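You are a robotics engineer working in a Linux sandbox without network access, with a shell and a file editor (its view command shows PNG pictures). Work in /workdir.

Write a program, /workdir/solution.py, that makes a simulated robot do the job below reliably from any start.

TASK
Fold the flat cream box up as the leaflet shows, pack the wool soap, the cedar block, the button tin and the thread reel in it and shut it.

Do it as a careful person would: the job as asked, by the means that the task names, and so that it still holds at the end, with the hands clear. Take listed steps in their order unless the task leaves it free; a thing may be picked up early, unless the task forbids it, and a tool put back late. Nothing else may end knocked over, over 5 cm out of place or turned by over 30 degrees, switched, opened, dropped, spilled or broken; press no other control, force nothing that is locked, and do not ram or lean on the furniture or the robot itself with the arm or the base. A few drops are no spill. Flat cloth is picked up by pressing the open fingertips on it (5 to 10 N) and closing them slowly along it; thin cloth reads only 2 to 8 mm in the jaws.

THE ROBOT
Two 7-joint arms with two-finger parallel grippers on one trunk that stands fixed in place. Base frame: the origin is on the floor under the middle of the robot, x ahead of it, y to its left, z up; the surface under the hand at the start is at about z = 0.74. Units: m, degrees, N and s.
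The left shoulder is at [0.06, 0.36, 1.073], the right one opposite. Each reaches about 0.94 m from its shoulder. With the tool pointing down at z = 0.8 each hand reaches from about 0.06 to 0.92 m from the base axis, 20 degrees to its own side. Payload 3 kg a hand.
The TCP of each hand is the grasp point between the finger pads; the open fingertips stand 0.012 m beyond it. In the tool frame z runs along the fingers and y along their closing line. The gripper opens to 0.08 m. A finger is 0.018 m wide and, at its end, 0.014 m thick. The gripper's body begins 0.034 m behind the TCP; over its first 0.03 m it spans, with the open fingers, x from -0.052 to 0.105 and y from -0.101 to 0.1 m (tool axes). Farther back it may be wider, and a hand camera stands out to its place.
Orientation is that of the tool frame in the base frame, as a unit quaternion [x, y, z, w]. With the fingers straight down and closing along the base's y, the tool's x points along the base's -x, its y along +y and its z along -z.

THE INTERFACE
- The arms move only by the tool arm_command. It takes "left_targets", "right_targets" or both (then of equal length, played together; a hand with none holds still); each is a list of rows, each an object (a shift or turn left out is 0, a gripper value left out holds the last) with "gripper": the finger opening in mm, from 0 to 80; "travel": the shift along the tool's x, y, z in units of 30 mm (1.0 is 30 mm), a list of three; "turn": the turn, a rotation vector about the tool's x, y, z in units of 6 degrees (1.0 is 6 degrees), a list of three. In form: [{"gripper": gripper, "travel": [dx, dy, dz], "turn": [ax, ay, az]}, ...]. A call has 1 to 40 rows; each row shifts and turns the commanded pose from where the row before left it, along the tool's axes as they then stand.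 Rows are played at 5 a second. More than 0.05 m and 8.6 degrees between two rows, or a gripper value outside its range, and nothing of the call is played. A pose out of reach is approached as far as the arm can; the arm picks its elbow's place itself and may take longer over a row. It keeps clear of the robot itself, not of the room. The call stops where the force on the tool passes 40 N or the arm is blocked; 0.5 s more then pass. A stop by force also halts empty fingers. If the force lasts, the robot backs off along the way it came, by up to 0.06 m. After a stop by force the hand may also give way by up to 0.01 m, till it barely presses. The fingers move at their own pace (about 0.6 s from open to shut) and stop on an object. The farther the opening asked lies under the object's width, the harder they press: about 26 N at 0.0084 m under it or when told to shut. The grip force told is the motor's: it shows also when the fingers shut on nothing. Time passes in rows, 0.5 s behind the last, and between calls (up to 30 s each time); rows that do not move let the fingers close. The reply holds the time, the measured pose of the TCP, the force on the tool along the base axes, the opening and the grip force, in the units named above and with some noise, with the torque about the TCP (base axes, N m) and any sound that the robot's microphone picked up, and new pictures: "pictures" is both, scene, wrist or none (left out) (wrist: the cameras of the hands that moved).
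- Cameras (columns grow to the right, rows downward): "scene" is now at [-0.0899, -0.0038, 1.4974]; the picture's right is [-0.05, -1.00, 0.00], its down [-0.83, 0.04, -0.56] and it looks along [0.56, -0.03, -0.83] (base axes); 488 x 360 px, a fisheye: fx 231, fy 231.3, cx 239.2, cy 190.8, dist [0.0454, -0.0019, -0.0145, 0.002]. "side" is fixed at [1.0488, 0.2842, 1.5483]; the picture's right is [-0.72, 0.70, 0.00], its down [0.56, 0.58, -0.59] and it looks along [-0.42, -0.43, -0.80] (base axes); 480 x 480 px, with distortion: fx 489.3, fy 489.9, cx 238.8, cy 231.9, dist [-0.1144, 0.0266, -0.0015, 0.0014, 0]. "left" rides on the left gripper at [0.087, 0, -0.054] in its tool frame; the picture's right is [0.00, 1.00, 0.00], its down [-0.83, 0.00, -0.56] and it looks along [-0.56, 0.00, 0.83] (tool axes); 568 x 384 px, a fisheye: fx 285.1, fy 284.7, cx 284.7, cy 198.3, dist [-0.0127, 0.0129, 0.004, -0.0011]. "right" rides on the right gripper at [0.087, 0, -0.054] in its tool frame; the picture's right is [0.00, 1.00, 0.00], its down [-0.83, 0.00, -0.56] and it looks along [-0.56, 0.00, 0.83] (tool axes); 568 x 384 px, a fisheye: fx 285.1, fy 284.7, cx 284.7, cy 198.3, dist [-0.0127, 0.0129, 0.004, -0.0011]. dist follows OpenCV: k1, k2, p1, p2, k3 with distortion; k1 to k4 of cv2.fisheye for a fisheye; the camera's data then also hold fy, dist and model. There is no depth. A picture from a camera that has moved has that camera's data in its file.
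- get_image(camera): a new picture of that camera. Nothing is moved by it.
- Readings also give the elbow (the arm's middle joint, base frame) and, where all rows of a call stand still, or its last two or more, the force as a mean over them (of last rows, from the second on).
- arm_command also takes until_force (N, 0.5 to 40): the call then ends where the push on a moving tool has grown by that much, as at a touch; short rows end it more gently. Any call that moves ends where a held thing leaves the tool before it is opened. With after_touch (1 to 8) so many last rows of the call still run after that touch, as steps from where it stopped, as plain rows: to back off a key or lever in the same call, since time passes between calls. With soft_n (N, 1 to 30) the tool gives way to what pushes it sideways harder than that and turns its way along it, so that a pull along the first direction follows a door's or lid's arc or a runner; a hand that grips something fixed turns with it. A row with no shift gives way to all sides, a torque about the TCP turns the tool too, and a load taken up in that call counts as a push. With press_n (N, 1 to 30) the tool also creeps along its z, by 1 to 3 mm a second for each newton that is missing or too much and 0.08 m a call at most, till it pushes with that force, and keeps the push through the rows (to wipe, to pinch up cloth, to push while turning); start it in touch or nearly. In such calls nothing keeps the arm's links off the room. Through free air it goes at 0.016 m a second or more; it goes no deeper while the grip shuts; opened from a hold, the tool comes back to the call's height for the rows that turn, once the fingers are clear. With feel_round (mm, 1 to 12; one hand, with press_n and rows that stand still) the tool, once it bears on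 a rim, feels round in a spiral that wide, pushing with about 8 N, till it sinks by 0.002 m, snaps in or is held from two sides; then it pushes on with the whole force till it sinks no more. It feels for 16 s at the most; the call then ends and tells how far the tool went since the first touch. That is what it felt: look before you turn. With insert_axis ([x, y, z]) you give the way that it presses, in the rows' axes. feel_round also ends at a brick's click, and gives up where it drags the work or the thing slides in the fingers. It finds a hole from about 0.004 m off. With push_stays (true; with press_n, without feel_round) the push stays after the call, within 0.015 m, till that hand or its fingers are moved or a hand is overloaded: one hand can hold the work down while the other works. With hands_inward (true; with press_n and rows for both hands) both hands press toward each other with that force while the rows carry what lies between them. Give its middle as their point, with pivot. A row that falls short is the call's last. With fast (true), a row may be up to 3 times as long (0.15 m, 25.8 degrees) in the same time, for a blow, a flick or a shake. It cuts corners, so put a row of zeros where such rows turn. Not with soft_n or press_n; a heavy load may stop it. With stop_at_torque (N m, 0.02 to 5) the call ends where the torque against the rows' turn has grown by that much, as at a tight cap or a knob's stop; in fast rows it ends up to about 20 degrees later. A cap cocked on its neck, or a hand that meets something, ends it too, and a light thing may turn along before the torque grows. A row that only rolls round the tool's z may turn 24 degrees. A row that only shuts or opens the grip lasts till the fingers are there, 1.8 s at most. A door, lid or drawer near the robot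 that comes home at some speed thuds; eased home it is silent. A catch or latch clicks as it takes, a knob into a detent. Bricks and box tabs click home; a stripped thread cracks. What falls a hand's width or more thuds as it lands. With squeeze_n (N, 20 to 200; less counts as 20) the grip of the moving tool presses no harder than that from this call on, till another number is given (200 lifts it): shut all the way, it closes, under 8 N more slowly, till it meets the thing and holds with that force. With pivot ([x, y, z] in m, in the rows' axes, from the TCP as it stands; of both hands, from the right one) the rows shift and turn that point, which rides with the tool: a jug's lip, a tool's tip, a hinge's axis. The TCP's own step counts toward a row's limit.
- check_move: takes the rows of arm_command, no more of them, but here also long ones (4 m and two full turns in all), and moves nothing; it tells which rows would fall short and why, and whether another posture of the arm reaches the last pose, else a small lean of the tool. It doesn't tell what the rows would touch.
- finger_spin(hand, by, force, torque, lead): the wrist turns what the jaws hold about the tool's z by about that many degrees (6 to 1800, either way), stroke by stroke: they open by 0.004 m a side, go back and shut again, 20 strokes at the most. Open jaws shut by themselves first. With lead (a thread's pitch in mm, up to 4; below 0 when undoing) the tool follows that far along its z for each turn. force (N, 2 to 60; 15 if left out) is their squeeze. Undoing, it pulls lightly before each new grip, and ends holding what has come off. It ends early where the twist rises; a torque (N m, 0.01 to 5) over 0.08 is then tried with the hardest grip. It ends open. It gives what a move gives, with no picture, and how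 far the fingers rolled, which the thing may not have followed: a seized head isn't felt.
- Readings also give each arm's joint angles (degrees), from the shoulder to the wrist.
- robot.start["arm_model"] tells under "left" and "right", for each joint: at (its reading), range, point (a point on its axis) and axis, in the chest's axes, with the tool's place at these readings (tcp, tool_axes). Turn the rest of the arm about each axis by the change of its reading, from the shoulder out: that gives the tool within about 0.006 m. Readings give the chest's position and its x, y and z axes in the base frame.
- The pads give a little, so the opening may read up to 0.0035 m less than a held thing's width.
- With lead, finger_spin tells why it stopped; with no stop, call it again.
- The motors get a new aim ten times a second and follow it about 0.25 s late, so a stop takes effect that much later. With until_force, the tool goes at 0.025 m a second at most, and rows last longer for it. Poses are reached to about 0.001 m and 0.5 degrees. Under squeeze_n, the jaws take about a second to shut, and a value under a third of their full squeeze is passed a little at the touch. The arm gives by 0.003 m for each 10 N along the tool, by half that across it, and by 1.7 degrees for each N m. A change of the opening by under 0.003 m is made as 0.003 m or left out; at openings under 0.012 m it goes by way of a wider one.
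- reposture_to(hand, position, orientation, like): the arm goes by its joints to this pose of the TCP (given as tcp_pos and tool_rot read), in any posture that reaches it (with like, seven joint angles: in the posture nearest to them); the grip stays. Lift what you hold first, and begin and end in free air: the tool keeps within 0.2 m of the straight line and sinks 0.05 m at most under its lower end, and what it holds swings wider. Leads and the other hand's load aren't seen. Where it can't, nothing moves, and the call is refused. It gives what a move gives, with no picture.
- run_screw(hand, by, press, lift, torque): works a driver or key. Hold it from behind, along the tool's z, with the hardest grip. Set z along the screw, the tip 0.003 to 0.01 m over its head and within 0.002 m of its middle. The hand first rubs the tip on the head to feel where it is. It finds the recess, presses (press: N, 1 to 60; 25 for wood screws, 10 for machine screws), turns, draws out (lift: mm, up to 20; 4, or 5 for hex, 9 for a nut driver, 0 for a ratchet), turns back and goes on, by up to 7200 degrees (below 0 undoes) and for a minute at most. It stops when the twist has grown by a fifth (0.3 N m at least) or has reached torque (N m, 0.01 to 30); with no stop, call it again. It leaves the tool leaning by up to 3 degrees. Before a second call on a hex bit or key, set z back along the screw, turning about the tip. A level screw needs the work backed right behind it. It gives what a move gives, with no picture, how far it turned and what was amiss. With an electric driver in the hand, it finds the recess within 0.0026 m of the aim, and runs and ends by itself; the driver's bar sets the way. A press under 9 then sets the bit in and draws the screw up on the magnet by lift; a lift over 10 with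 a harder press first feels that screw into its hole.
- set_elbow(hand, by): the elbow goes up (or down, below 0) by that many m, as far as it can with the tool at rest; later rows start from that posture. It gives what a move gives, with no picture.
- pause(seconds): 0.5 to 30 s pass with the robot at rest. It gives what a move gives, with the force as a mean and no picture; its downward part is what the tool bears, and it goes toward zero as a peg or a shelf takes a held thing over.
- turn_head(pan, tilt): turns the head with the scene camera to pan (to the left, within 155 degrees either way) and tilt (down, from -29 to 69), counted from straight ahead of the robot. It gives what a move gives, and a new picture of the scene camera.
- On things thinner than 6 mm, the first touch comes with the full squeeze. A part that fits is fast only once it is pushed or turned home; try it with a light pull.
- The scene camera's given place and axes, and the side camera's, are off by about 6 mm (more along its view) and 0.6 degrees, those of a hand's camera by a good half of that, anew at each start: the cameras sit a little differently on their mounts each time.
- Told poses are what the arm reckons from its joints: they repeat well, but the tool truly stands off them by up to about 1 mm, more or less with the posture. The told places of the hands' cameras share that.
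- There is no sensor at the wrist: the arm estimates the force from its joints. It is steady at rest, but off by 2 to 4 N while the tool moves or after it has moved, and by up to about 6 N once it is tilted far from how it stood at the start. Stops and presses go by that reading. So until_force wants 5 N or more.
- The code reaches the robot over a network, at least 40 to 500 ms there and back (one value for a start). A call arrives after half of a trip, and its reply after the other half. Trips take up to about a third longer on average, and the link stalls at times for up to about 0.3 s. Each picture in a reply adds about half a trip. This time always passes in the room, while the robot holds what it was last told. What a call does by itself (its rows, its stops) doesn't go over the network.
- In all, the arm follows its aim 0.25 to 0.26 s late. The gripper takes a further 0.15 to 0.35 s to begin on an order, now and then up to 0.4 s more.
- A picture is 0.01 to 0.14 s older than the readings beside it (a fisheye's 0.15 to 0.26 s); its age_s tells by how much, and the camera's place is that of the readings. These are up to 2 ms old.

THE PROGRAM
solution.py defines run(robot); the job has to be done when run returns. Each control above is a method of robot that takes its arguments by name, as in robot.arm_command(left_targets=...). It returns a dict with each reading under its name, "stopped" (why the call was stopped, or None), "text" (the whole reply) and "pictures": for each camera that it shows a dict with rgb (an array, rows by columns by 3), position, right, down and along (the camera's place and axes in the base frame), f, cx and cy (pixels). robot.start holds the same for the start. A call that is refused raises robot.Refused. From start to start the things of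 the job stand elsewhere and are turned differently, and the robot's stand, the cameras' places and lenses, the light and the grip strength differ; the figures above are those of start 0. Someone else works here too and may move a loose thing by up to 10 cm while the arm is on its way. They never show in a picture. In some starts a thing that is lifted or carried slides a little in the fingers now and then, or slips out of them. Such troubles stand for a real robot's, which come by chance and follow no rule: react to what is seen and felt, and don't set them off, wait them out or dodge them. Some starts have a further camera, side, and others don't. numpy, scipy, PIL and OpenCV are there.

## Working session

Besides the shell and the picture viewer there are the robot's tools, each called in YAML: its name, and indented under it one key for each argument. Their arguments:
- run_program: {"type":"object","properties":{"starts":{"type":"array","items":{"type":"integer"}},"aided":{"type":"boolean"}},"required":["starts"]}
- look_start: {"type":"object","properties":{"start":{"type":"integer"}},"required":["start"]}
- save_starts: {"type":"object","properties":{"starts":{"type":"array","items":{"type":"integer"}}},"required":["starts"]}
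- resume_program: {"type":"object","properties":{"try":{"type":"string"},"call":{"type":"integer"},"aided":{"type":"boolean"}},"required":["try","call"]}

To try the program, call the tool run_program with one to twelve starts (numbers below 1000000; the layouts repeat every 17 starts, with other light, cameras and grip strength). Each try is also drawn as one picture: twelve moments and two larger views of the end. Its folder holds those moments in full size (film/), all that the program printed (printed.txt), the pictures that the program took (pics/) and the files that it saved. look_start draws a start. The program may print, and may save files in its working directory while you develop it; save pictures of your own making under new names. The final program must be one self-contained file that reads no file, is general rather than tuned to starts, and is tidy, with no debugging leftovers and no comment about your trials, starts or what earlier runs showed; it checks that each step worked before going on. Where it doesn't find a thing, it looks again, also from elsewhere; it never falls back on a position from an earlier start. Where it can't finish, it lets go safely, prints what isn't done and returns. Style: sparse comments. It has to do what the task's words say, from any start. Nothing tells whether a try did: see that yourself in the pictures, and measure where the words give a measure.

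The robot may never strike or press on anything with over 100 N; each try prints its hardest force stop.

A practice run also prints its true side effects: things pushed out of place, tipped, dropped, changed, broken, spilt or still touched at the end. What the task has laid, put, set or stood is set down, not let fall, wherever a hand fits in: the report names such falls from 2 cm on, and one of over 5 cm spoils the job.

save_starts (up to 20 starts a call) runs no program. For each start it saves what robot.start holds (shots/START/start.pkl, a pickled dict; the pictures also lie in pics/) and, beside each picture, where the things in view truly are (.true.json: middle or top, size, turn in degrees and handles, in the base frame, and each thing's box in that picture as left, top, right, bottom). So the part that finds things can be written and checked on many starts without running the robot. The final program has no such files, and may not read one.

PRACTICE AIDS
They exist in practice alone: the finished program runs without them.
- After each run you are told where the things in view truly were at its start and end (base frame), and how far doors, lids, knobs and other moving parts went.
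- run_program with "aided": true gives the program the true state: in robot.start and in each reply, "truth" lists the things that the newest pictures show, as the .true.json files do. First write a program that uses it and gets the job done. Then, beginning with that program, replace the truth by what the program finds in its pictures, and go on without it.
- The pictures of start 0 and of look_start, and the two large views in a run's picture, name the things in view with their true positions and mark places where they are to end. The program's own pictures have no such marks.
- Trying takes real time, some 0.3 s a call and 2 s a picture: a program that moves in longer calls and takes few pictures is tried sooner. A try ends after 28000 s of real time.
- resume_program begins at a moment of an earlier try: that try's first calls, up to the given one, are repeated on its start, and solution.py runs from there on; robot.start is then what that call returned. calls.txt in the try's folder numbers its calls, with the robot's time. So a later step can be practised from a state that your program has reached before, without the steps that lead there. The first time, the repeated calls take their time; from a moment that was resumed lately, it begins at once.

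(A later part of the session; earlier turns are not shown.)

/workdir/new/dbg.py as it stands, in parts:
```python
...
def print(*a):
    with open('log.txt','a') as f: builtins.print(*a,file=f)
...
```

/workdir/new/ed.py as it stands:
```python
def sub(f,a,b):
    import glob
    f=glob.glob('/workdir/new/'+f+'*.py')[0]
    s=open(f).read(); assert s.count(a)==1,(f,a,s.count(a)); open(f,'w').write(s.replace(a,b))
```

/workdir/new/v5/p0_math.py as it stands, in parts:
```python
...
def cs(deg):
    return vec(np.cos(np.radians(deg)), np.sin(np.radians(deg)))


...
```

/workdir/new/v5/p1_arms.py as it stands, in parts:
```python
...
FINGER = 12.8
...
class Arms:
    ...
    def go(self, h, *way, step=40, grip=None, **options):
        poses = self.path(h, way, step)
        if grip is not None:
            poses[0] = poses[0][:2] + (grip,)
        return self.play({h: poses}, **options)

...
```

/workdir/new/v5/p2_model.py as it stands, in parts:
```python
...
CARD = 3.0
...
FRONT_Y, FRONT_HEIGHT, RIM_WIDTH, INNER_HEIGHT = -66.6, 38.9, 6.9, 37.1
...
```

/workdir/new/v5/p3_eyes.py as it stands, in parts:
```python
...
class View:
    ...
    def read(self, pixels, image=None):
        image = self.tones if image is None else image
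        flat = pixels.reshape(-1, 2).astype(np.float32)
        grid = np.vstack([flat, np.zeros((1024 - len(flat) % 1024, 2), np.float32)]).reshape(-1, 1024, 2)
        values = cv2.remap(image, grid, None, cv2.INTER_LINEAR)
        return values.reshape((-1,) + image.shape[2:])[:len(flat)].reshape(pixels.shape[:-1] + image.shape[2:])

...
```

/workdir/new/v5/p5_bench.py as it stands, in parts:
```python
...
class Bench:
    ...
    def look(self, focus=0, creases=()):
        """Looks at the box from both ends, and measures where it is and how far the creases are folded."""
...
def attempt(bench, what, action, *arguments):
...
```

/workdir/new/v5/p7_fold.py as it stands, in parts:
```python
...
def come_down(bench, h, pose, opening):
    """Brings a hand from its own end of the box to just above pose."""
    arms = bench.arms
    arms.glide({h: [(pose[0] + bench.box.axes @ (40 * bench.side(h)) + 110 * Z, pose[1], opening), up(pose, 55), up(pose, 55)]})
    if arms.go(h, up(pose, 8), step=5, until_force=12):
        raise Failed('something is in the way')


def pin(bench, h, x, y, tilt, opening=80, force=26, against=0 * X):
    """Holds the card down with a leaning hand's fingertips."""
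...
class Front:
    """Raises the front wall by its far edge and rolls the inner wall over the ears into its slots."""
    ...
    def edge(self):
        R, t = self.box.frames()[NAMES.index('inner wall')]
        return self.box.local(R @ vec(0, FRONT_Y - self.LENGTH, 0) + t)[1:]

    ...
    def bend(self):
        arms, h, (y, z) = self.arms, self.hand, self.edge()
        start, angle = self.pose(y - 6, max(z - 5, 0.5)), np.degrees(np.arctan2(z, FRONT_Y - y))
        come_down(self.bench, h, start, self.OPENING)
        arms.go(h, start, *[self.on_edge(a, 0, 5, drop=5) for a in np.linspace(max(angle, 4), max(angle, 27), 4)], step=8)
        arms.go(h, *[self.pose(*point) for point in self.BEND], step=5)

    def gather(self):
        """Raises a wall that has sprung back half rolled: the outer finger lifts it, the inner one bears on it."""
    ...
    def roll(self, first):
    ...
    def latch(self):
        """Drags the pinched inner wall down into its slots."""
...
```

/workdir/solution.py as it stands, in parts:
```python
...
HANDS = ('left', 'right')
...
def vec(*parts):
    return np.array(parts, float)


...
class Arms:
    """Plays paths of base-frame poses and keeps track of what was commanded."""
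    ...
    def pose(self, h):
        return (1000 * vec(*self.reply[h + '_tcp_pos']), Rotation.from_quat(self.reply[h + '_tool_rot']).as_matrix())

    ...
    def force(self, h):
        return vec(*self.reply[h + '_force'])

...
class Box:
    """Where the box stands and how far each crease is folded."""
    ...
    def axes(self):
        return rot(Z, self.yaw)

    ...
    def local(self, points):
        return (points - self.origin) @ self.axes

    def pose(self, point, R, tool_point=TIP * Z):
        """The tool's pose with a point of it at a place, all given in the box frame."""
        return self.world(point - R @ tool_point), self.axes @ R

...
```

resume_program:
  try: "174_start142"
  call: 261
  aided: true

```text
start 142: the program ran to its end; ended at 439 s after 4 calls; force stops 0; side effects: care box front is still touched; care box inner is still touched; picture: runs/177_start142/film.png
truly, at the start (base frame, m): flat cream box middle [0.642, 0.014, 0.741], turned 157.0 degrees; wool soap middle [0.834, 0.102, 0.749], turned 171.0 degrees; flat cream box inside top [0.641, 0.012, 0.743], turned 157.0 degrees; cedar block middle [0.825, -0.099, 0.749], turned 134.0 degrees; button tin middle [0.393, 0.032, 0.749], turned 109.0 degrees; thread reel middle [0.484, 0.082, 0.75], turned 93.0 degrees; flat cream box lid flap middle [0.547, -0.211, 0.741], turned to 0.0 degrees (shut 90.0, open 0.0); flat cream box right front ear middle [0.583, 0.133, 0.741], turned to -0.0 degrees (shut 90.0, open 0.0); box leaflet middle [0.616, -0.431, 0.873], turned -165.0 degrees; flat cream box lid middle [0.577, -0.141, 0.741], turned to -0.0 degrees (shut 90.0, open 0.0); flat cream box right lid wing middle [0.492, -0.107, 0.741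], turned to 0.0 degrees (shut 90.0, open 0.0); flat cream box left lid wing middle [0.66, -0.178, 0.741], turned to 0.0 degrees (shut 90.0, open 0.0); flat cream box right side middle [0.549, 0.053, 0.741], turned to 0.0 degrees (shut 90.0, open 0.0); flat cream box inner wall middle [0.693, 0.135, 0.741], turned to 0.0 degrees (shut 90.0, open 0.0); flat cream box wall top middle [0.685, 0.114, 0.741], turned to -0.0 degrees (shut 90.0, open 0.0); flat cream box front wall middle [0.676, 0.093, 0.741], turned to -0.0 degrees (shut 90.0, open 0.0)
truly, at the end (base frame, m): flat cream box middle [0.582, 0.057, 0.741], turned 177.0 degrees; wool soap middle [0.834, 0.102, 0.749], turned 171.0 degrees; flat cream box inside top [0.582, 0.055, 0.743], turned 177.0 degrees; cedar block middle [0.825, -0.099, 0.749], turned 134.0 degrees; button tin middle [0.38, -0.046, 0.749], turned 104.0 degrees; thread reel middle [0.385, 0.103, 0.75], turned 93.0 degrees; flat cream box wall top middle [0.585, 0.121, 0.78], turned to 97.8 degrees (shut 90.0, open 0.0); flat cream box inner wall middle [0.584, 0.104, 0.767], turned to 36.6 degrees (shut 90.0, open 0.0); flat cream box front wall middle [0.585, 0.124, 0.761], turned to 88.8 degrees (shut 90.0, open 0.0); flat cream box right front ear middle [0.528, 0.123, 0.761], turned to 90.0 degrees (shut 90.0, open 0.0); flat cream box back wall middle [0.578, -0.029, 0.742], turned to 0.0 degrees (shut 90.0, open 0.0); flat cream box lid middle [0.573, -0.11, 0.742], turned to -0.0 degrees (shut 90.0, open 0.0); flat cream box right side middle [0.501, 0.061, 0.761], turned to 90.4 degrees (shut 90.0, open 0.0); flat cream box left side middle [0.663, 0.053, 0.761], turned to 90.4 degrees (shut 90.0, open 0.0); flat cream box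 right back ear middle [0.52, -0.004, 0.761], turned to 88.3 degrees (shut 90.0, open 0.0); flat cream box left back ear middle [0.638, -0.01, 0.761], turned to 88.5 degrees (shut 90.0, open 0.0)
truly, parts that move: flat cream box lid flap turns from 90 (shut) to 0 (open) degrees: 0 at the start, 0 to 0 on the way, 0 at the end; flat cream box right front ear turns from 90 (shut) to 0 (open) degrees: -0 at the start, -0 to 90.2 on the way, 90 at the end; flat cream box lid turns from 90 (shut) to 0 (open) degrees: -0 at the start, -0 to -0 on the way, -0 at the end; flat cream box right lid wing turns from 90 (shut) to 0 (open) degrees: 0 at the start, 0 to 0 on the way, 0 at the end; flat cream box left lid wing turns from 90 (shut) to 0 (open) degrees: 0 at the start, 0 to 0 on the way, 0 at the end; flat cream box right side turns from 90 (shut) to 0 (open) degrees: 0 at the start, 0 to 90.4 on the way, 90.4 at the end; flat cream box inner wall turns from 90 (shut) to 0 (open) degrees: 0 at the start, 0 to 37.2 on the way, 36.6 at the end; flat cream box wall top turns from 90 (shut) to 0 (open) degrees: -0 at the start, -0 to 98.5 on the way, 97.8 at the end
box [582.  57. 740.] 177.0
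left tip [  0.6 -53.5  23.3] z [-0.01, -0.0, -1.0] F [ 1.6 -0.4 22. ] g 0.0284 [5.9, 36.3, 18.3, 118.2, -23.4, 28.8, 38.7] [0.3059, 0.309, 1.2818]
right tip [  1.1 117.5  77.7] z [-0.0, -0.41, -0.91] F [-2.6  1.1 -0.2] g 0.0 [-15.6, 36.5, 41.3, 125.6, -2.0, 16.2, -68.3] [0.3041, -0.3721, 1.2899]
{'wall top': 97.9, 'inner wall': 36.9, 'front wall': 88.5, 'right front ear': 90.1, 'left front ear': 90.1, 'back wall': 0.0, 'lid': -0.0, 'right side': 90.4, 'left side': 90.4, 'right back ear': 88.3, 'left back ear': 88.5}
```

```bash
cd /workdir/new && cat > probe2.tpl <<'E'
def run(robot):
    np.set_printoptions(precision=2,suppress=True,linewidth=200)
    robot.start=dict(robot.pause(seconds=0.5),arm_model=None) if 0 else robot.start
    r=robot.pause(seconds=0.5)
    A=Arms.__new__(Arms); A.robot=robot; A.reply=r; A.clicks=0; A.aim={h:A.pose(h) for h in HANDS}
    box=Box((582,57,740),177); h='left'
    def show(tag):
        T={t['name']:t for t in robot.get_image(camera='left').get('truth')}
        r=robot.pause(seconds=0.5); A.reply=r; p,R=A.pose(h)
        print(tag,box.local(p+12*R[:,2]).round(1),'F',(A.force(h)@box.axes).round(1),'M',vec(*r[h+'_torque'])@box.axes,'g',r[h+'_opening'],r[h+'_finger_force'],T.get('flat cream box',{}).get('centre'),{n[15:]:t['now'] for n,t in T.items() if n[15:] in('wall top','inner wall','front wall')})
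    def mv(d,g=None):
        row={'travel':(A.pose(h)[1].T@box.axes@vec(*d)/30).tolist()}
        if g is not None: row['gripper']=g
        print(robot.arm_command(left_targets=[row,{'travel':[0,0,0]}])['stopped'])
    show('start'); robot.get_image(camera='right')
    mv((0,-2,0),32); show('outer away')
    mv((0,-2,0),36); show('outer away')
    mv((0,-3,0)); show('fwd')
    mv((0,-3,0)); show('fwd')
E
cat p0*.py p1*.py p2*.py probe2.tpl > ../solution.py
```

```text
(no output)
```

resume_program:
  try: "174_start142"
  call: 261
  aided: true

```text
start 142: the program ran to its end; ended at 450 s after 16 calls; force stops 0; side effects: care box front is still touched; care box inner is still touched; picture: runs/178_start142/film.png
truly, at the start (base frame, m): flat cream box middle [0.642, 0.014, 0.741], turned 157.0 degrees; wool soap middle [0.834, 0.102, 0.749], turned 171.0 degrees; flat cream box inside top [0.641, 0.012, 0.743], turned 157.0 degrees; cedar block middle [0.825, -0.099, 0.749], turned 134.0 degrees; button tin middle [0.393, 0.032, 0.749], turned 109.0 degrees; thread reel middle [0.484, 0.082, 0.75], turned 93.0 degrees; flat cream box lid flap middle [0.547, -0.211, 0.741], turned to 0.0 degrees (shut 90.0, open 0.0); flat cream box right front ear middle [0.583, 0.133, 0.741], turned to -0.0 degrees (shut 90.0, open 0.0); box leaflet middle [0.616, -0.431, 0.873], turned -165.0 degrees; flat cream box lid middle [0.577, -0.141, 0.741], turned to -0.0 degrees (shut 90.0, open 0.0); flat cream box right lid wing middle [0.492, -0.107, 0.741], turned to 0.0 degrees (shut 90.0, open 0.0); flat cream box left lid wing middle [0.66, -0.178, 0.741], turned to 0.0 degrees (shut 90.0, open 0.0); flat cream box right side middle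 [0.549, 0.053, 0.741], turned to 0.0 degrees (shut 90.0, open 0.0); flat cream box inner wall middle [0.693, 0.135, 0.741], turned to 0.0 degrees (shut 90.0, open 0.0); flat cream box wall top middle [0.685, 0.114, 0.741], turned to -0.0 degrees (shut 90.0, open 0.0); flat cream box front wall middle [0.676, 0.093, 0.741], turned to -0.0 degrees (shut 90.0, open 0.0)
truly, at the end (base frame, m): flat cream box middle [0.583, 0.073, 0.743], turned 177.0 degrees; wool soap middle [0.834, 0.102, 0.749], turned 171.0 degrees; flat cream box inside top [0.583, 0.071, 0.745], turned 177.0 degrees; cedar block middle [0.825, -0.099, 0.749], turned 134.0 degrees; button tin middle [0.38, -0.046, 0.749], turned 104.0 degrees; thread reel middle [0.385, 0.103, 0.75], turned 93.0 degrees; flat cream box inner wall middle [0.585, 0.119, 0.771], turned to 40.3 degrees (shut 90.0, open 0.0); flat cream box front wall middle [0.586, 0.14, 0.764], turned to 87.1 degrees (shut 90.0, open 0.0); flat cream box wall top middle [0.586, 0.137, 0.784], turned to 93.5 degrees (shut 90.0, open 0.0); flat cream box right front ear middle [0.529, 0.138, 0.764], turned to 89.4 degrees (shut 90.0, open 0.0); flat cream box lid middle [0.575, -0.094, 0.741], turned to 0.1 degrees (shut 90.0, open 0.0); flat cream box right side middle [0.502, 0.076, 0.763], turned to 90.2 degrees (shut 90.0, open 0.0); flat cream box left side middle [0.665, 0.068, 0.763], turned to 90.0 degrees (shut 90.0, open 0.0); flat cream box back wall middle [0.579, -0.013, 0.742], turned to 1.3 degrees (shut 90.0, open 0.0); flat cream box right back ear middle [0.521, 0.011, 0.761], turned to 88.1 degrees (shut 90.0, open 0.0); flat cream box left back ear middle [0.639, 0.006, 0.761], turned to 88.4 degrees (shut 90.0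, open 0.0)
truly, parts that move: flat cream box lid flap turns from 90 (shut) to 0 (open) degrees: 0 at the start, 0 to 0 on the way, 0 at the end; flat cream box right front ear turns from 90 (shut) to 0 (open) degrees: -0 at the start, -0 to 90.2 on the way, 89.4 at the end; flat cream box lid turns from 90 (shut) to 0 (open) degrees: -0 at the start, -0.1 to 0.1 on the way, 0.1 at the end; flat cream box right lid wing turns from 90 (shut) to 0 (open) degrees: 0 at the start, 0 to 0 on the way, 0 at the end; flat cream box left lid wing turns from 90 (shut) to 0 (open) degrees: 0 at the start, 0 to 0 on the way, 0 at the end; flat cream box right side turns from 90 (shut) to 0 (open) degrees: 0 at the start, 0 to 90.4 on the way, 90.2 at the end; flat cream box inner wall turns from 90 (shut) to 0 (open) degrees: 0 at the start, 0 to 40.6 on the way, 40.3 at the end; flat cream box wall top turns from 90 (shut) to 0 (open) degrees: -0 at the start, -0 to 98.5 on the way, 93.5 at the end
start [  0.6 -53.5  23.3] F [ 1.6 -0.2 22. ] M [-0.11 -0.32  0.08] g 0.0284 2.2 [0.582, 0.057, 0.741] {'wall top': 97.8, 'inner wall': 36.7, 'front wall': 88.7}
None
outer away [  0.4 -53.5  23.2] F [ 1.6  2.6 21.6] M [-0.11 -0.3   0.03] g 0.0324 0.1 [0.582, 0.058, 0.742] {'inner wall': 34.4, 'wall top': 97.2, 'front wall': 87.4}
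None
outer away [  0.8 -58.9  14. ] F [0.5 0.9 1.2] M [-0.13  0.02 -0.05] g 0.036 1.8 [0.583, 0.066, 0.742] {'inner wall': 36.0, 'front wall': 87.4, 'wall top': 97.1}
None
fwd [  0.9 -61.9  14. ] F [-0.   2.2  1.5] M [-0.22  0.15 -0.16] g 0.036 1.5 [0.583, 0.069, 0.743] {'inner wall': 40.4, 'front wall': 87.1, 'wall top': 93.5}
None
fwd [  0.9 -65.1  13.9] F [-0.7  2.2  1.1] M [-0.25  0.07 -0.25] g 0.0362 1.7 [0.583, 0.073, 0.743] {'inner wall': 40.3, 'front wall': 87.1, 'wall top': 93.5}
```

```bash
cd /workdir/runs/178_start142/pics; ls | grep png; python3 - <<'E'
import cv2,glob,numpy as np
fs=[sorted(glob.glob('*_left.png'))[-5],sorted(glob.glob('*_right.png'))[-1]]
im=[cv2.resize(cv2.convertScaleAbs(cv2.imread(f),alpha=1.8)[100:384,140:430],None,fx=2,fy=2,interpolation=cv2.INTER_CUBIC) for f in fs]
cv2.imwrite('/workdir/v142b.png',np.hstack(im)); print(fs)
E
```

```text
308_left.png
310_right.png
312_left.png
315_left.png
318_left.png
321_left.png
['308_left.png', '310_right.png']
```

View /workdir/v142b.png

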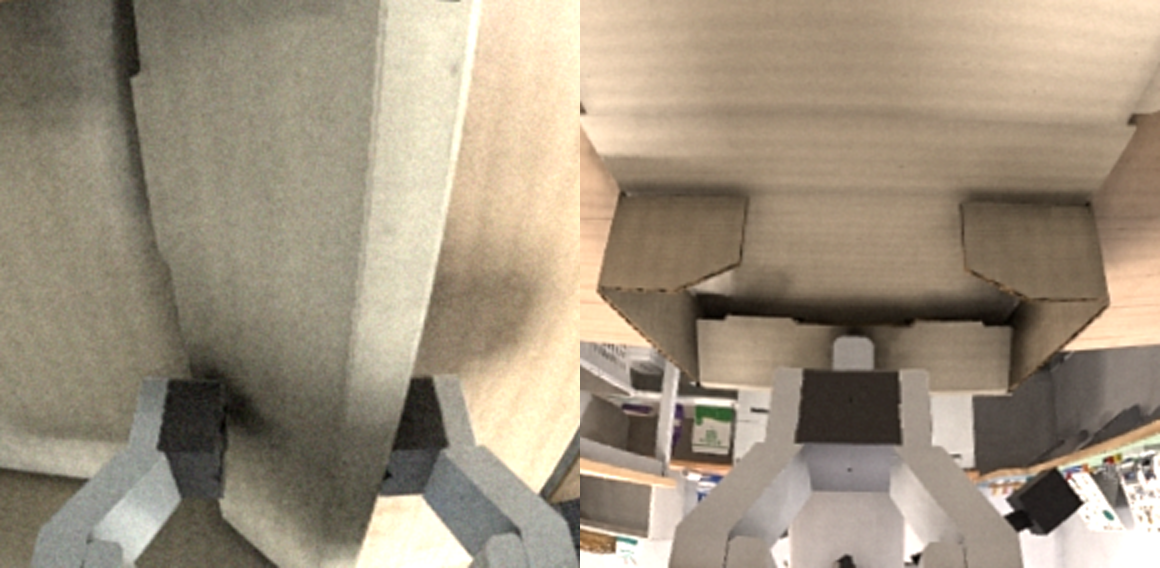

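```bash
cd /workdir/new && python3 - <<'E'
from ed import sub
sub('p7',"""            arms.go(h, self.pose(inner + FINGER, z, 0, inner - outer), step=4)
""","""            tilt = np.interp(z, [8, 13, 26, 41], [0, LEANR[0], LEANR[0], 0])  # or the outer pad may catch on the wall's top edge
            arms.go(h, self.pose(inner + FINGER, z + FINGER * cs(tilt)[1], tilt, inner - outer), step=4)
""")
E
cp ../runs/174_start142/state_241.pkl ../runs/174_start142/state_271.pkl
cat > extra.py <<'E'
LEANR=[0]
def front1(bench):
    front, angles = Front(bench), bench.box.angles
    def action():
        pin(bench, bench.back, 0, 52, 24, 0, 24)
        front.bend(); front.roll(0); front.latch()
    attempt(bench,'front',action)
def front2(bench):
    bench.look(-30,{'front wall': (0, 93), 'rim': (0, 100), 'inner wall': (0, 110)})
    front, angles = Front(bench), bench.box.angles
    def action():
        pin(bench, bench.back, 0, 52, 24, 0, 24)
        front.gather(); front.roll(5); front.latch()
    attempt(bench,'front',action)
STAGES=[front1,front2]
E
./bld 174_start142 271 front2 front2
```

```text
(no output)
```

resume_program:
  try: "174_start142"
  call: 271
  aided: true

```text
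start 142: the program ran to its end; ended at 498 s after 36 calls; force stops 0; side effects: none; picture: runs/179_start142/film.png
truly, at the start (base frame, m): flat cream box middle [0.642, 0.014, 0.741], turned 157.0 degrees; wool soap middle [0.834, 0.102, 0.749], turned 171.0 degrees; flat cream box inside top [0.641, 0.012, 0.743], turned 157.0 degrees; cedar block middle [0.825, -0.099, 0.749], turned 134.0 degrees; button tin middle [0.393, 0.032, 0.749], turned 109.0 degrees; thread reel middle [0.484, 0.082, 0.75], turned 93.0 degrees; flat cream box lid flap middle [0.547, -0.211, 0.741], turned to 0.0 degrees (shut 90.0, open 0.0); flat cream box right front ear middle [0.583, 0.133, 0.741], turned to -0.0 degrees (shut 90.0, open 0.0); box leaflet middle [0.616, -0.431, 0.873], turned -165.0 degrees; flat cream box lid middle [0.577, -0.141, 0.741], turned to -0.0 degrees (shut 90.0, open 0.0); flat cream box right lid wing middle [0.492, -0.107, 0.741], turned to 0.0 degrees (shut 90.0, open 0.0); flat cream box left lid wing middle [0.66, -0.178, 0.741], turned to 0.0 degrees (shut 90.0, open 0.0); flat cream box right side middle [0.549, 0.053, 0.741], turned to 0.0 degrees (shut 90.0, open 0.0); flat cream box inner wall middle [0.693, 0.135, 0.741], turned to 0.0 degrees (shut 90.0, open 0.0); flat cream box wall top middle [0.685, 0.114, 0.741], turned to -0.0 degrees (shut 90.0, open 0.0); flat cream box front wall middle [0.676, 0.093, 0.741], turned to -0.0 degrees (shut 90.0, open 0.0)
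truly, at the end (base frame, m): flat cream box middle [0.583, 0.033, 0.742], turned 177.0 degrees; wool soap middle [0.834, 0.102, 0.749], turned 171.0 degrees; flat cream box inside top [0.583, 0.031, 0.743], turned 177.0 degrees; cedar block middle [0.825, -0.099, 0.749], turned 134.0 degrees; button tin middle [0.38, -0.046, 0.749], turned 104.0 degrees; thread reel middle [0.385, 0.103, 0.75], turned 93.0 degrees; flat cream box inner wall middle [0.587, 0.113, 0.79], turned to 33.6 degrees (shut 90.0, open 0.0); flat cream box wall top middle [0.588, 0.126, 0.773], turned to 55.0 degrees (shut 90.0, open 0.0); flat cream box front wall middle [0.587, 0.113, 0.755], turned to 45.1 degrees (shut 90.0, open 0.0); flat cream box right front ear middle [0.529, 0.1, 0.761], turned to 86.9 degrees (shut 90.0, open 0.0); flat cream box left front ear middle [0.644, 0.094, 0.762], turned to 87.5 degrees (shut 90.0, open 0.0); flat cream box back wall middle [0.579, -0.053, 0.742], turned to -0.0 degrees (shut 90.0, open 0.0); flat cream box right back ear middle [0.52, -0.028, 0.761], turned to 88.1 degrees (shut 90.0, open 0.0); flat cream box left back ear middle [0.64, -0.034, 0.762], turned to 88.4 degrees (shut 90.0, open 0.0); flat cream box lid middle [0.574, -0.134, 0.742], turned to 0.0 degrees (shut 90.0, open 0.0); flat cream box right side middle [0.501, 0.037, 0.761], turned to 89.4 degrees (shut 90.0, open 0.0)
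truly, parts that move: flat cream box lid flap turns from 90 (shut) to 0 (open) degrees: 0 at the start, 0 to 0 on the way, 0 at the end; flat cream box right front ear turns from 90 (shut) to 0 (open) degrees: -0 at the start, -0 to 90.2 on the way, 86.9 at the end; flat cream box lid turns from 90 (shut) to 0 (open) degrees: -0 at the start, -0 to 0.1 on the way, 0 at the end; flat cream box right lid wing turns from 90 (shut) to 0 (open) degrees: 0 at the start, 0 to 0 on the way, 0 at the end; flat cream box left lid wing turns from 90 (shut) to 0 (open) degrees: 0 at the start, 0 to 0 on the way, 0 at the end; flat cream box right side turns from 90 (shut) to 0 (open) degrees: 0 at the start, 0 to 90.4 on the way, 89.4 at the end; flat cream box inner wall turns from 90 (shut) to 0 (open) degrees: 0 at the start, 0 to 59.6 on the way, 33.6 at the end; flat cream box wall top turns from 90 (shut) to 0 (open) degrees: -0 at the start, -0 to 98.5 on the way, 55 at the end
```

```bash
cd /workdir/new && ./tr "gather|bend|roll|latch" 24 | cut -c1-130; sed -i 's/^LEANR=.*/LEANR=[8]/' extra.py; ./bld 174_start142 271 front2 front2
```

```text
14:51:53
=== 179_start142
  front2 307  | 275 front=81(50); H294
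   
286 471 gather L[-0.1 -77.1 38.5] lag[-0.1 0 0.8] F[0 2 4] r F[0 2 20] 
287 472 gather L[-0.1 -63.7 40.8] lag[-0.1 0 0.5] F[0 -1 2] r F[0 2 20] 
288 474 gather L[0 -60.6 40.9] lag[0 -2.4 0.8] F[4 -5 4] r F[0 2 20] 
289 475 gather L[-0.2 -60.5 39.9] lag[-0.1 -4.1 2.5] F[2 -7 8] r F[-1 2 20] 
290 476 gather L[-0.6 -59.4 35.4] lag[-0.6 -1.6 3.1] F[1 -4 8] r F[-1 2 19] 
291 478 roll R[0.2 115.7 77.5] lag[0.5 0.8 1 ] F[-3 0 -2] 
292 480 roll L[-2 -56.6 23 ] lag[-2 -0.6 4 ] F[-1 -3 7] 
293 481 roll L[-2 -56.6 22.9] lag[-2 -0.6 9.9] F[4 -6 20] 
294 482 roll L[-1 -55.6 9.2] lag[0 0 0] F[1 0 1] 
295 484 roll L[-0.5 -58.3 8 ] lag[-0.5 -0.3 0 ] F[-1 0 2] 
296 485 roll L[-0.5 -60 8.9] lag[-0.4 0 0.9] F[-1 0 3] 
297 486 roll L[0.1 -62 8.8] lag[0.2 -0.1 0.8] F[-1 1 1] 
298 486 roll L[0.1 -62.3 8.8] lag[0.2 0.2 0.8] F[0 0 7] 
299 488 latch L[0 -62.5 8.6] lag[-1 0.3 9.5] F[5 -2 22] 
300 489 latch L[-0.1 -62.5 8.4] lag[-1.8 0.5 12.6] F[4 -2 28] 
301 490 latch L[-0.2 -62.2 8.3] lag[-2.5 1.1 14.9] F[4 -3 30] 
302 490 latch L[-0.3 -61.9 8.1] lag[-3 1.5 16.4] F[6 -3 32] 
303 491 latch L[-0.4 -61.7 7.8] lag[-3.3 1.8 16.9] F[2 -1 35] 
304 493 latch L[-0.5 -61 8 ] lag[-0.4 1.4 5 ] F[0 2 11] 
305 495 latch L[0 -61.4 8.6] lag[0.1 1 5.6] F[-1 1 1] 
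306 497 latch L[0.6 -62.9 69.5] lag[0.6 -0.5 -0.5] F[-1 2 -1] 
```

resume_program:
  try: "174_start142"
  call: 271
  aided: true

```text
start 142: the program ran to its end; ended at 503 s after 36 calls; force stops 0; side effects: none; picture: runs/180_start142/film.png
truly, at the start (base frame, m): flat cream box middle [0.642, 0.014, 0.741], turned 157.0 degrees; wool soap middle [0.834, 0.102, 0.749], turned 171.0 degrees; flat cream box inside top [0.641, 0.012, 0.743], turned 157.0 degrees; cedar block middle [0.825, -0.099, 0.749], turned 134.0 degrees; button tin middle [0.393, 0.032, 0.749], turned 109.0 degrees; thread reel middle [0.484, 0.082, 0.75], turned 93.0 degrees; flat cream box lid flap middle [0.547, -0.211, 0.741], turned to 0.0 degrees (shut 90.0, open 0.0); flat cream box right front ear middle [0.583, 0.133, 0.741], turned to -0.0 degrees (shut 90.0, open 0.0); box leaflet middle [0.616, -0.431, 0.873], turned -165.0 degrees; flat cream box lid middle [0.577, -0.141, 0.741], turned to -0.0 degrees (shut 90.0, open 0.0); flat cream box right lid wing middle [0.492, -0.107, 0.741], turned to 0.0 degrees (shut 90.0, open 0.0); flat cream box left lid wing middle [0.66, -0.178, 0.741], turned to 0.0 degrees (shut 90.0, open 0.0); flat cream box right side middle [0.549, 0.053, 0.741], turned to 0.0 degrees (shut 90.0, open 0.0); flat cream box inner wall middle [0.693, 0.135, 0.741], turned to 0.0 degrees (shut 90.0, open 0.0); flat cream box wall top middle [0.685, 0.114, 0.741], turned to -0.0 degrees (shut 90.0, open 0.0); flat cream box front wall middle [0.676, 0.093, 0.741], turned to -0.0 degrees (shut 90.0, open 0.0)
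truly, at the end (base frame, m): flat cream box middle [0.58, -0.005, 0.742], turned 177.0 degrees; wool soap middle [0.834, 0.102, 0.749], turned 171.0 degrees; flat cream box inside top [0.58, -0.007, 0.743], turned 177.0 degrees; cedar block middle [0.825, -0.099, 0.749], turned 134.0 degrees; button tin middle [0.38, -0.046, 0.749], turned 104.0 degrees; thread reel middle [0.385, 0.103, 0.75], turned 93.0 degrees; flat cream box inner wall middle [0.586, 0.094, 0.786], turned to 14.2 degrees (shut 90.0, open 0.0); flat cream box wall top middle [0.586, 0.096, 0.764], turned to 53.6 degrees (shut 90.0, open 0.0); flat cream box front wall middle [0.585, 0.078, 0.751], turned to 28.7 degrees (shut 90.0, open 0.0); flat cream box left back ear middle [0.637, -0.072, 0.762], turned to 88.4 degrees (shut 90.0, open 0.0); flat cream box right back ear middle [0.517, -0.066, 0.761], turned to 88.1 degrees (shut 90.0, open 0.0); flat cream box back wall middle [0.575, -0.091, 0.742], turned to -0.5 degrees (shut 90.0, open 0.0); flat cream box right front ear middle [0.527, 0.062, 0.761], turned to 88.7 degrees (shut 90.0, open 0.0); flat cream box left front ear middle [0.642, 0.055, 0.762], turned to 88.5 degrees (shut 90.0, open 0.0); flat cream box right side middle [0.499, -0.001, 0.761], turned to 89.2 degrees (shut 90.0, open 0.0); flat cream box left side middle [0.662, -0.01, 0.761], turned to 87.7 degrees (shut 90.0, open 0.0)
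truly, parts that move: flat cream box lid flap turns from 90 (shut) to 0 (open) degrees: 0 at the start, 0 to 0 on the way, 0 at the end; flat cream box right front ear turns from 90 (shut) to 0 (open) degrees: -0 at the start, -0 to 89.1 on the way, 88.7 at the end; flat cream box lid turns from 90 (shut) to 0 (open) degrees: -0 at the start, -0.6 to 0.2 on the way, -0.6 at the end; flat cream box right lid wing turns from 90 (shut) to 0 (open) degrees: 0 at the start, 0 to 0.1 on the way, 0.1 at the end; flat cream box left lid wing turns from 90 (shut) to 0 (open) degrees: 0 at the start, 0 to 0 on the way, 0 at the end; flat cream box right side turns from 90 (shut) to 0 (open) degrees: 0 at the start, 0 to 89.4 on the way, 89.2 at the end; flat cream box inner wall turns from 90 (shut) to 0 (open) degrees: 0 at the start, 0 to 22.6 on the way, 14.2 at the end; flat cream box wall top turns from 90 (shut) to 0 (open) degrees: -0 at the start, -0 to 84.1 on the way, 53.6 at the end
```

```bash
cd /workdir/new && ./tr "gather|bend|roll|latch" 24 | cut -c1-130
```

```text
14:53:24
=== 180_start142
  front2 307  | 275 front=79(50)
   
286 471 gather L[-0.8 -77.2 37.6] lag[-0.8 0 -0.1] F[0 0 3] r F[0 3 22] 
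287 472 gather L[-0.2 -63.9 40.5] lag[-0.2 -0.1 0.2] F[0 -1 2] r F[-1 3 21] 
288 474 gather L[-0.3 -59 40.9] lag[-0.4 -0.8 0.8] F[-1 -2 4] r F[-1 3 22] 
289 475 gather L[-0.6 -57.4 37.2] lag[-0.6 -1.2 -0.3] F[0 -3 2] r F[-1 3 22] 
290 477 gather L[-0.3 -57.9 32.8] lag[-0.3 -0.2 0.4] F[1 -3 3] r F[-1 3 22] 
291 479 roll R[-0.6 113 76.4] lag[0.2 -1 -0.1] F[-3 1 -1] 
292 480 roll L[-0.4 -56.1 18.1] lag[-0.4 -0.4 1 ] F[-1 0 2] 
293 481 roll L[-0.7 -55.6 12 ] lag[-0.7 0.1 0.9] F[1 1 5] 
294 482 roll L[-1.2 -55.9 9.3] lag[-1.2 0 1.3] F[-1 0 2] 
295 484 roll L[-1.4 -57.5 9.3] lag[-1.4 0.4 1.3] F[0 0 3] 
296 485 roll L[-1.4 -59.6 10.5] lag[-1.3 0.3 2.5] F[0 2 5] 
297 486 roll L[-1.3 -62.1 11.5] lag[-1.2 -0.2 3.5] F[2 0 7] 
298 492 roll L[-1.7 -62.6 13.3] lag[-1.7 -0.2 5.3] F[1 0 10] 
299 493 latch L[-0.2 -63 3 ] lag[-1.2 -0.2 3.9] F[0 0 10] 
300 494 latch L[-0.2 -63.1 2.9] lag[-2 0 7] F[2 -1 18] 
301 495 latch L[-0.1 -63.1 2.9] lag[-2.4 0.3 9.5] F[1 -1 21] 
302 496 latch L[-0.1 -63.1 2.8] lag[-2.8 0.4 11 ] F[3 -2 26] 
303 497 latch L[-0.1 -63.1 2.8] lag[-3 0.5 11.9] F[0 -1 25] 
304 498 latch L[-0.3 -63.2 3.7] lag[-0.3 -0.8 0.7] F[-1 -1 4] 
305 500 latch L[-0.5 -62.3 3.8] lag[-0.5 0.1 0.8] F[-1 0 4] 
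306 502 latch L[-0.4 -62.1 70.2] lag[-0.4 0.3 0.2] F[-1 0 0] 
```

```bash
cd /workdir/new && grep look ../runs/179*/log.txt ../runs/180*/log.txt | cut -c1-220; grep -h -E "gather|roll" ../runs/179*/trace.txt | grep -o " g[0-9]* " | tr -d '\n'; echo;  grep -h -E "gather|roll" ../runs/180*/trace.txt | grep -o " g[0-9]* " | tr -d '\n'; python3 - <<'E'
s=open('extra.py').read().replace("        front.gather();","        PICS[0]=['left','right']\n        front.gather();").replace("front.roll(5); front.latch()","front.roll(5)")
open('extra.py','w').write(s)
E
./bld 174_start142 271 front2 front2
```

```text
../runs/179_start142/log.txt:  look 275 ag=0.68 at [582.6  51.8 740.3] 177.3 err [0.6 1.8] 0.3 front=81(50) rim=31(55) inner=1(16)
../runs/180_start142/log.txt:  look 275 ag=0.67 at [582.5  51.5 740.3] 177.3 err [0.5 1.5] 0.3 front=79(50) rim=35(55) inner=2(16)
 g58  g58  g58  g58  g58  g58  g50  g44  g43  g43  g0  g40  g40  g32  g23  g21  g21  g21 
 g58  g58  g58  g58  g58  g58  g50  g42  g34  g29  g0  g28  g28  g28  g22  g18  g15  g12 
```

resume_program:
  try: "174_start142"
  call: 271
  aided: true

```text
start 142: the program ran to its end; ended at 490 s after 57 calls; force stops 0; side effects: none; picture: runs/181_start142/film.png
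truly, at the start (base frame, m): flat cream box middle [0.642, 0.014, 0.741], turned 157.0 degrees; wool soap middle [0.834, 0.102, 0.749], turned 171.0 degrees; flat cream box inside top [0.641, 0.012, 0.743], turned 157.0 degrees; cedar block middle [0.825, -0.099, 0.749], turned 134.0 degrees; button tin middle [0.393, 0.032, 0.749], turned 109.0 degrees; thread reel middle [0.484, 0.082, 0.75], turned 93.0 degrees; flat cream box lid flap middle [0.547, -0.211, 0.741], turned to 0.0 degrees (shut 90.0, open 0.0); flat cream box right front ear middle [0.583, 0.133, 0.741], turned to -0.0 degrees (shut 90.0, open 0.0); box leaflet middle [0.616, -0.431, 0.873], turned -165.0 degrees; flat cream box lid middle [0.577, -0.141, 0.741], turned to -0.0 degrees (shut 90.0, open 0.0); flat cream box right lid wing middle [0.492, -0.107, 0.741], turned to 0.0 degrees (shut 90.0, open 0.0); flat cream box left lid wing middle [0.66, -0.178, 0.741], turned to 0.0 degrees (shut 90.0, open 0.0); flat cream box right side middle [0.549, 0.053, 0.741], turned to 0.0 degrees (shut 90.0, open 0.0); flat cream box inner wall middle [0.693, 0.135, 0.741], turned to 0.0 degrees (shut 90.0, open 0.0); flat cream box wall top middle [0.685, 0.114, 0.741], turned to -0.0 degrees (shut 90.0, open 0.0); flat cream box front wall middle [0.676, 0.093, 0.741], turned to -0.0 degrees (shut 90.0, open 0.0)
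truly, at the end (base frame, m): flat cream box middle [0.583, 0.031, 0.742], turned 177.0 degrees; wool soap middle [0.834, 0.102, 0.749], turned 171.0 degrees; flat cream box inside top [0.583, 0.03, 0.743], turned 177.0 degrees; cedar block middle [0.825, -0.099, 0.749], turned 134.0 degrees; button tin middle [0.38, -0.046, 0.749], turned 104.0 degrees; thread reel middle [0.385, 0.103, 0.75], turned 93.0 degrees; flat cream box inner wall middle [0.587, 0.115, 0.788], turned to 34.7 degrees (shut 90.0, open 0.0); flat cream box wall top middle [0.588, 0.127, 0.77], turned to 55.0 degrees (shut 90.0, open 0.0); flat cream box front wall middle [0.587, 0.113, 0.754], turned to 39.9 degrees (shut 90.0, open 0.0); flat cream box right front ear middle [0.529, 0.099, 0.761], turned to 86.6 degrees (shut 90.0, open 0.0); flat cream box left front ear middle [0.644, 0.093, 0.762], turned to 86.6 degrees (shut 90.0, open 0.0); flat cream box back wall middle [0.579, -0.055, 0.742], turned to -0.1 degrees (shut 90.0, open 0.0); flat cream box right back ear middle [0.521, -0.03, 0.761], turned to 88.2 degrees (shut 90.0, open 0.0); flat cream box left back ear middle [0.64, -0.035, 0.762], turned to 88.5 degrees (shut 90.0, open 0.0); flat cream box right side middle [0.502, 0.035, 0.761], turned to 89.4 degrees (shut 90.0, open 0.0); flat cream box lid middle [0.575, -0.136, 0.742], turned to 0.1 degrees (shut 90.0, open 0.0)
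truly, parts that move: flat cream box lid flap turns from 90 (shut) to 0 (open) degrees: 0 at the start, 0 to 0 on the way, 0 at the end; flat cream box right front ear turns from 90 (shut) to 0 (open) degrees: -0 at the start, -0 to 89.1 on the way, 86.6 at the end; flat cream box lid turns from 90 (shut) to 0 (open) degrees: -0 at the start, -0 to 0.1 on the way, 0.1 at the end; flat cream box right lid wing turns from 90 (shut) to 0 (open) degrees: 0 at the start, 0 to 0 on the way, 0 at the end; flat cream box left lid wing turns from 90 (shut) to 0 (open) degrees: 0 at the start, 0 to 0 on the way, 0 at the end; flat cream box right side turns from 90 (shut) to 0 (open) degrees: 0 at the start, 0 to 90.8 on the way, 89.4 at the end; flat cream box inner wall turns from 90 (shut) to 0 (open) degrees: 0 at the start, 0 to 68.7 on the way, 34.7 at the end; flat cream box wall top turns from 90 (shut) to 0 (open) degrees: -0 at the start, -0 to 69.9 on the way, 55 at the end
```

```bash
cd /workdir/new && ./tr "gather|bend|roll|latch" 24 | cut -c1-170; grep look ../runs/181*/log.txt;  grep come_down ../runs/181*/trace.txt | tail -2 | cut -c1-250; ls ../runs/181*/pics | grep left.png | tail -16 | tr '\n' ' '
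```

```text
14:55:01
=== 181_start142
  front2 328  | 275 front=79(50); front: the inner wall has caught on something
   
296 473 gather L[0.9 -75.8 38.6] lag[0.9 1.3 0.9] F[-2 0 2] r F[1 2 22] | [-0.5 0.4] 0 front=50 inner=16 rim=55
299 474 gather L[0.6 -62.9 40.7] lag[0.6 0.9 0.4] F[-1 0 3] r F[0 2 22] | [-0.5 0.4] 0 front=56 inner=16 rim=55
302 476 gather L[0.6 -59.5 41.3] lag[0.7 -1.3 1.2] F[-1 -4 4] r F[0 2 22] | [-0.5 0.4] 0 front=66 inner=18 rim=54
305 478 gather L[0.5 -59.8 40.1] lag[0.6 -3.4 2.7] F[2 -7 5] r F[0 2 21] | [-0.5 0.4] 0 front=65 inner=23 rim=53
308 480 gather L[0.3 -58.5 35.8] lag[0.3 -0.8 3.4] F[2 -3 7] r F[-1 2 21] | [-0.5 0.4] 0 front=66 inner=30 rim=58
311 482 roll R[0 114 76] lag[0.6 -0.2 -0.5] F[-2 0 -1] | [-0.9 8.4] 0 front=57 inner=32 rim=64
314 484 roll L[0 -54.8 20.8] lag[0 0.8 3.7] F[0 -2 10] | [-1.4 19.4] 0 front=40 inner=58 rim=68
317 485 roll L[-0.6 -55.1 20.5] lag[-0.5 0.5 9.4] F[7 -5 23] | [-1.5 20.4] 0 front=40 inner=69 Rside=91 rim=59
320 487 roll L[0.2 -54.2 23.5] lag[0.8 0.9 1 ] F[1 1 -0] | [-1.5 20.4] 0 front=40 inner=35 rim=55
  look 275 ag=0.67 at [582.5  51.5 740.3] 177.3 err [0.5 1.5] 0.3 front=79(50) rim=35(55) inner=2(16)
290 468 come_down<gather L[0.2 -77.1 93.4] lag[0.2 0 0.7] F[-2 2 2] g58 r F[1 2 22] o0.2 l390 e-321 j[29 25] | [0.5 0.5] 0 front=50 inner=16 rim=55
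293 471 come_down<gather L[0.3 -75.7 46.1] lag[0.3 1.4 0.4] F[0 0 3] g58 r F[1 3 22] o0.2 l394 e-321 j[27 20] | [-0.5 0.4] 0 front=50 inner=16 rim=55
329_left.png 332_left.png 335_left.png 338_left.png 341_left.png 345_left.png 348_left.png 351_left.png 354_left.png 357_left.png 360_left.png 363_left.png 366_left.png 369_left.png 372_left.png 375_left.png 
```

```bash
cd /workdir/new && cp v5/p7_fold.py p7_fold.py && python3 - <<'E'
from ed import sub
sub('p7',"""        for inner, z, outer in self.ROLL[first:]:
            arms.go(h, self.pose(inner + FINGER, z, 0, inner - outer), step=4)
            if arms.force(h)[2] > 20:
""","""        for inner, z, outer in self.ROLL[first:]:
            arms.go(h, self.pose(inner + FINGER, z, 0, inner - outer), step=4)
            for slack in (5, 10):  # the outer pad may have caught on the wall's top edge
                if arms.force(h)[2] > 17:
                    arms.go(h, *[self.pose(inner + FINGER, z, 0, inner - outer + slack)] * 3, step=4)
            if arms.force(h)[2] > 20:
""")
sub('p7',"""    def gather(self):
        \"\"\"Raises a wall that has sprung back half rolled:""","""    def bend_again(self):
        \"\"\"Pushes a wall that has sprung back half bent over by a tighter arc.\"\"\"
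        scale = np.interp(self.span(), [54, 68, 76], [0.73, 0.78, 0.86])
        way = [self.pose(FRONT_Y + scale * (y - FRONT_Y), scale * z, tilt) for y, z, tilt in self.BEND + ((-41, 59, 4),)]
        come_down(self.bench, self.hand, way[0], self.OPENING)
        self.arms.go(self.hand, *way, step=5)

    def gather(self):
        \"\"\"Raises a wall that has sprung back half rolled:""")
sub('p7',"""    def lift(self):
        arms, h = self.arms, self.hand
        start = self.pose(FRONT_Y - self.LENGTH - 5, 0, -3)""","""    def span(self):
        return np.linalg.norm(self.edge() - (FRONT_Y, CARD / 2))

    def lift(self):
        arms, h = self.arms, self.hand
        start = self.pose(FRONT_Y - self.LENGTH - 5, 0, -3)""")
sub('p7',"""        elif angles['rim'] + angles['inner wall'] < 70:
            front.bend()
            front.roll(0)
""","""        elif front.span() > 76:
            front.bend()
            front.roll(0)
        elif front.span() > 54:
            front.bend_again()
            front.roll(2)
""")
E
cp ../runs/174_start142/state_241.pkl ../runs/174_start142/state_260.pkl
cat > extra.py <<'E'
def front1(bench):
    front = Front(bench); g=bench.arms.go
    bench.arms.aim['left']=front.pose(-42+FINGER,19,0,28)[:2]
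    def go(h,*a,**k):
        if h=='left': return g(h,*a,**k)
    bench.arms.go=go
    def action():
        front.roll(6); front.latch()
    attempt(bench,'front',action)
def front2(bench):
    bench.look(-30,{'front wall': (0, 93), 'rim': (0, 100), 'inner wall': (0, 110)})
    front, angles = Front(bench), bench.box.angles; print('span',front.span(),front.edge())
    def action():
        pin(bench, bench.back, 0, 52, 24, 0, 24)
        PICS[0]=['left','right']; SPLIT[0]=6
        front.bend_again(); SPLIT[0]=0; front.roll(2); front.latch()
    attempt(bench,'front',action)
STAGES=[front1,front2]
E
./bld 174_start142 271 front2 front2
```

```text
(no output)
```

resume_program:
  try: "174_start142"
  call: 271
  aided: true

```text
start 142: the program ran to its end; ended at 497 s after 63 calls; force stops 0; side effects: care box inner is still touched; picture: runs/182_start142/film.png
truly, at the start (base frame, m): flat cream box middle [0.642, 0.014, 0.741], turned 157.0 degrees; wool soap middle [0.834, 0.102, 0.749], turned 171.0 degrees; flat cream box inside top [0.641, 0.012, 0.743], turned 157.0 degrees; cedar block middle [0.825, -0.099, 0.749], turned 134.0 degrees; button tin middle [0.393, 0.032, 0.749], turned 109.0 degrees; thread reel middle [0.484, 0.082, 0.75], turned 93.0 degrees; flat cream box lid flap middle [0.547, -0.211, 0.741], turned to 0.0 degrees (shut 90.0, open 0.0); flat cream box right front ear middle [0.583, 0.133, 0.741], turned to -0.0 degrees (shut 90.0, open 0.0); box leaflet middle [0.616, -0.431, 0.873], turned -165.0 degrees; flat cream box lid middle [0.577, -0.141, 0.741], turned to -0.0 degrees (shut 90.0, open 0.0); flat cream box right lid wing middle [0.492, -0.107, 0.741], turned to 0.0 degrees (shut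 90.0, open 0.0); flat cream box left lid wing middle [0.66, -0.178, 0.741], turned to 0.0 degrees (shut 90.0, open 0.0); flat cream box right side middle [0.549, 0.053, 0.741], turned to 0.0 degrees (shut 90.0, open 0.0); flat cream box inner wall middle [0.693, 0.135, 0.741], turned to 0.0 degrees (shut 90.0, open 0.0); flat cream box wall top middle [0.685, 0.114, 0.741], turned to -0.0 degrees (shut 90.0, open 0.0); flat cream box front wall middle [0.676, 0.093, 0.741], turned to -0.0 degrees (shut 90.0, open 0.0)
truly, at the end (base frame, m): flat cream box middle [0.583, 0.023, 0.741], turned 177.0 degrees; wool soap middle [0.834, 0.102, 0.749], turned 171.0 degrees; flat cream box inside top [0.583, 0.022, 0.743], turned 177.0 degrees; cedar block middle [0.825, -0.099, 0.749], turned 134.0 degrees; button tin middle [0.38, -0.046, 0.749], turned 104.0 degrees; thread reel middle [0.385, 0.103, 0.75], turned 93.0 degrees; flat cream box wall top middle [0.587, 0.098, 0.78], turned to 79.2 degrees (shut 90.0, open 0.0); flat cream box front wall middle [0.586, 0.095, 0.76], turned to 73.1 degrees (shut 90.0, open 0.0); flat cream box inner wall middle [0.585, 0.076, 0.783], turned to 26.1 degrees (shut 90.0, open 0.0); flat cream box left front ear middle [0.644, 0.084, 0.762], turned to 88.5 degrees (shut 90.0, open 0.0); flat cream box right front ear middle [0.529, 0.09, 0.761], turned to 89.1 degrees (shut 90.0, open 0.0); flat cream box back wall middle [0.578, -0.063, 0.741], turned to 0.0 degrees (shut 90.0, open 0.0); flat cream box right back ear middle [0.52, -0.038, 0.761], turned to 88.2 degrees (shut 90.0, open 0.0); flat cream box left back ear middle [0.639, -0.044, 0.762], turned to 88.5 degrees (shut 90.0, open 0.0); flat cream box lid middle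 [0.574, -0.144, 0.741], turned to -0.0 degrees (shut 90.0, open 0.0); flat cream box left side middle [0.665, 0.019, 0.761], turned to 87.9 degrees (shut 90.0, open 0.0)
truly, parts that move: flat cream box lid flap turns from 90 (shut) to 0 (open) degrees: 0 at the start, 0 to 0 on the way, 0 at the end; flat cream box right front ear turns from 90 (shut) to 0 (open) degrees: -0 at the start, -0 to 93.6 on the way, 89.1 at the end; flat cream box lid turns from 90 (shut) to 0 (open) degrees: -0 at the start, -0 to -0 on the way, -0 at the end; flat cream box right lid wing turns from 90 (shut) to 0 (open) degrees: 0 at the start, 0 to 0 on the way, 0 at the end; flat cream box left lid wing turns from 90 (shut) to 0 (open) degrees: 0 at the start, 0 to 0 on the way, 0 at the end; flat cream box right side turns from 90 (shut) to 0 (open) degrees: 0 at the start, 0 to 89.4 on the way, 89.4 at the end; flat cream box inner wall turns from 90 (shut) to 0 (open) degrees: 0 at the start, 0 to 43.3 on the way, 26.1 at the end; flat cream box wall top turns from 90 (shut) to 0 (open) degrees: -0 at the start, -0 to 88.6 on the way, 79.2 at the end
```

```bash
cd /workdir/new && ./tr "gather|bend|roll|latch" 24 | cut -c1-170; ./bld 174_start142 260 front1 front1
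```

```text
14:58:40
=== 182_start142
  front2 334  | 275 front=79(50); span 79.24093540976281 [-56.9  80.1]; front: the inner wall has caught on something
   
296 474 bend_again L[-0.6 -144.8 44.5] lag[-0.6 -0.4 0 ] F[0 -1 1] r F[-1 0 21] | [0.4 1.5] 0 front=49 inner=16 rim=55
299 476 bend_again L[-0.6 -118.9 54.3] lag[-0.6 -0.4 0.3] F[-2 0 0] r F[0 2 22] | [0.4 1.5] 0 front=49 inner=16 rim=55
302 478 bend_again L[-0.5 -92.9 53.2] lag[-0.5 -1.1 0.4] F[-2 -1 2] r F[-1 0 22] | [0.4 1.5] 0 front=67 inner=17 rim=63
305 480 bend_again L[-0.8 -80.3 48.7] lag[-0.8 -1.1 0.4] F[-2 -1 3] r F[-1 1 22] | [0.4 1.5] 0 inner=19 rim=70
308 483 roll R[0.1 114.9 76.6] lag[0.5 0.3 0 ] F[-1 0 -1] | [0.3 4.5] 0 front=71 inner=20 rim=72
311 485 roll L[-1.3 -62.2 42.6] lag[-1.3 -0.8 1.6] F[1 -2 4] | [-0.1 13.5] 0 front=75 inner=22 rim=85
314 486 roll L[-1.6 -60.1 40.4] lag[-1.6 -1.3 7.4] F[5 -3 17] | [-0.1 13.5] 0 front=75 inner=24 rim=88
317 488 roll L[-1.6 -57.1 39.9] lag[-1.5 0.1 13.9] F[7 -4 32] | [-0.1 13.5] 0 inner=31 Lfe=92 Rfe=92 rim=85
320 490 roll L[-1.6 -58.6 38.6] lag[-1.5 1.1 12.6] F[6 0 28] | [-0.1 13.5] 0 inner=36 Lfe=94 Lside=91 Rfe=94 rim=84
323 492 roll L[-1.9 -59.6 36.9] lag[-1.8 2.6 10.9] F[4 3 25] | [-0.1 13.5] 0 front=83 inner=43 Lfe=93 Lside=92 Rfe=93 rim=83
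326 493 roll L[-2.7 -60.5 39.6] lag[-0.9 -0.8 0.7] F[1 0 3] | [-0.4 19.5] 0 inner=28 rim=84
```

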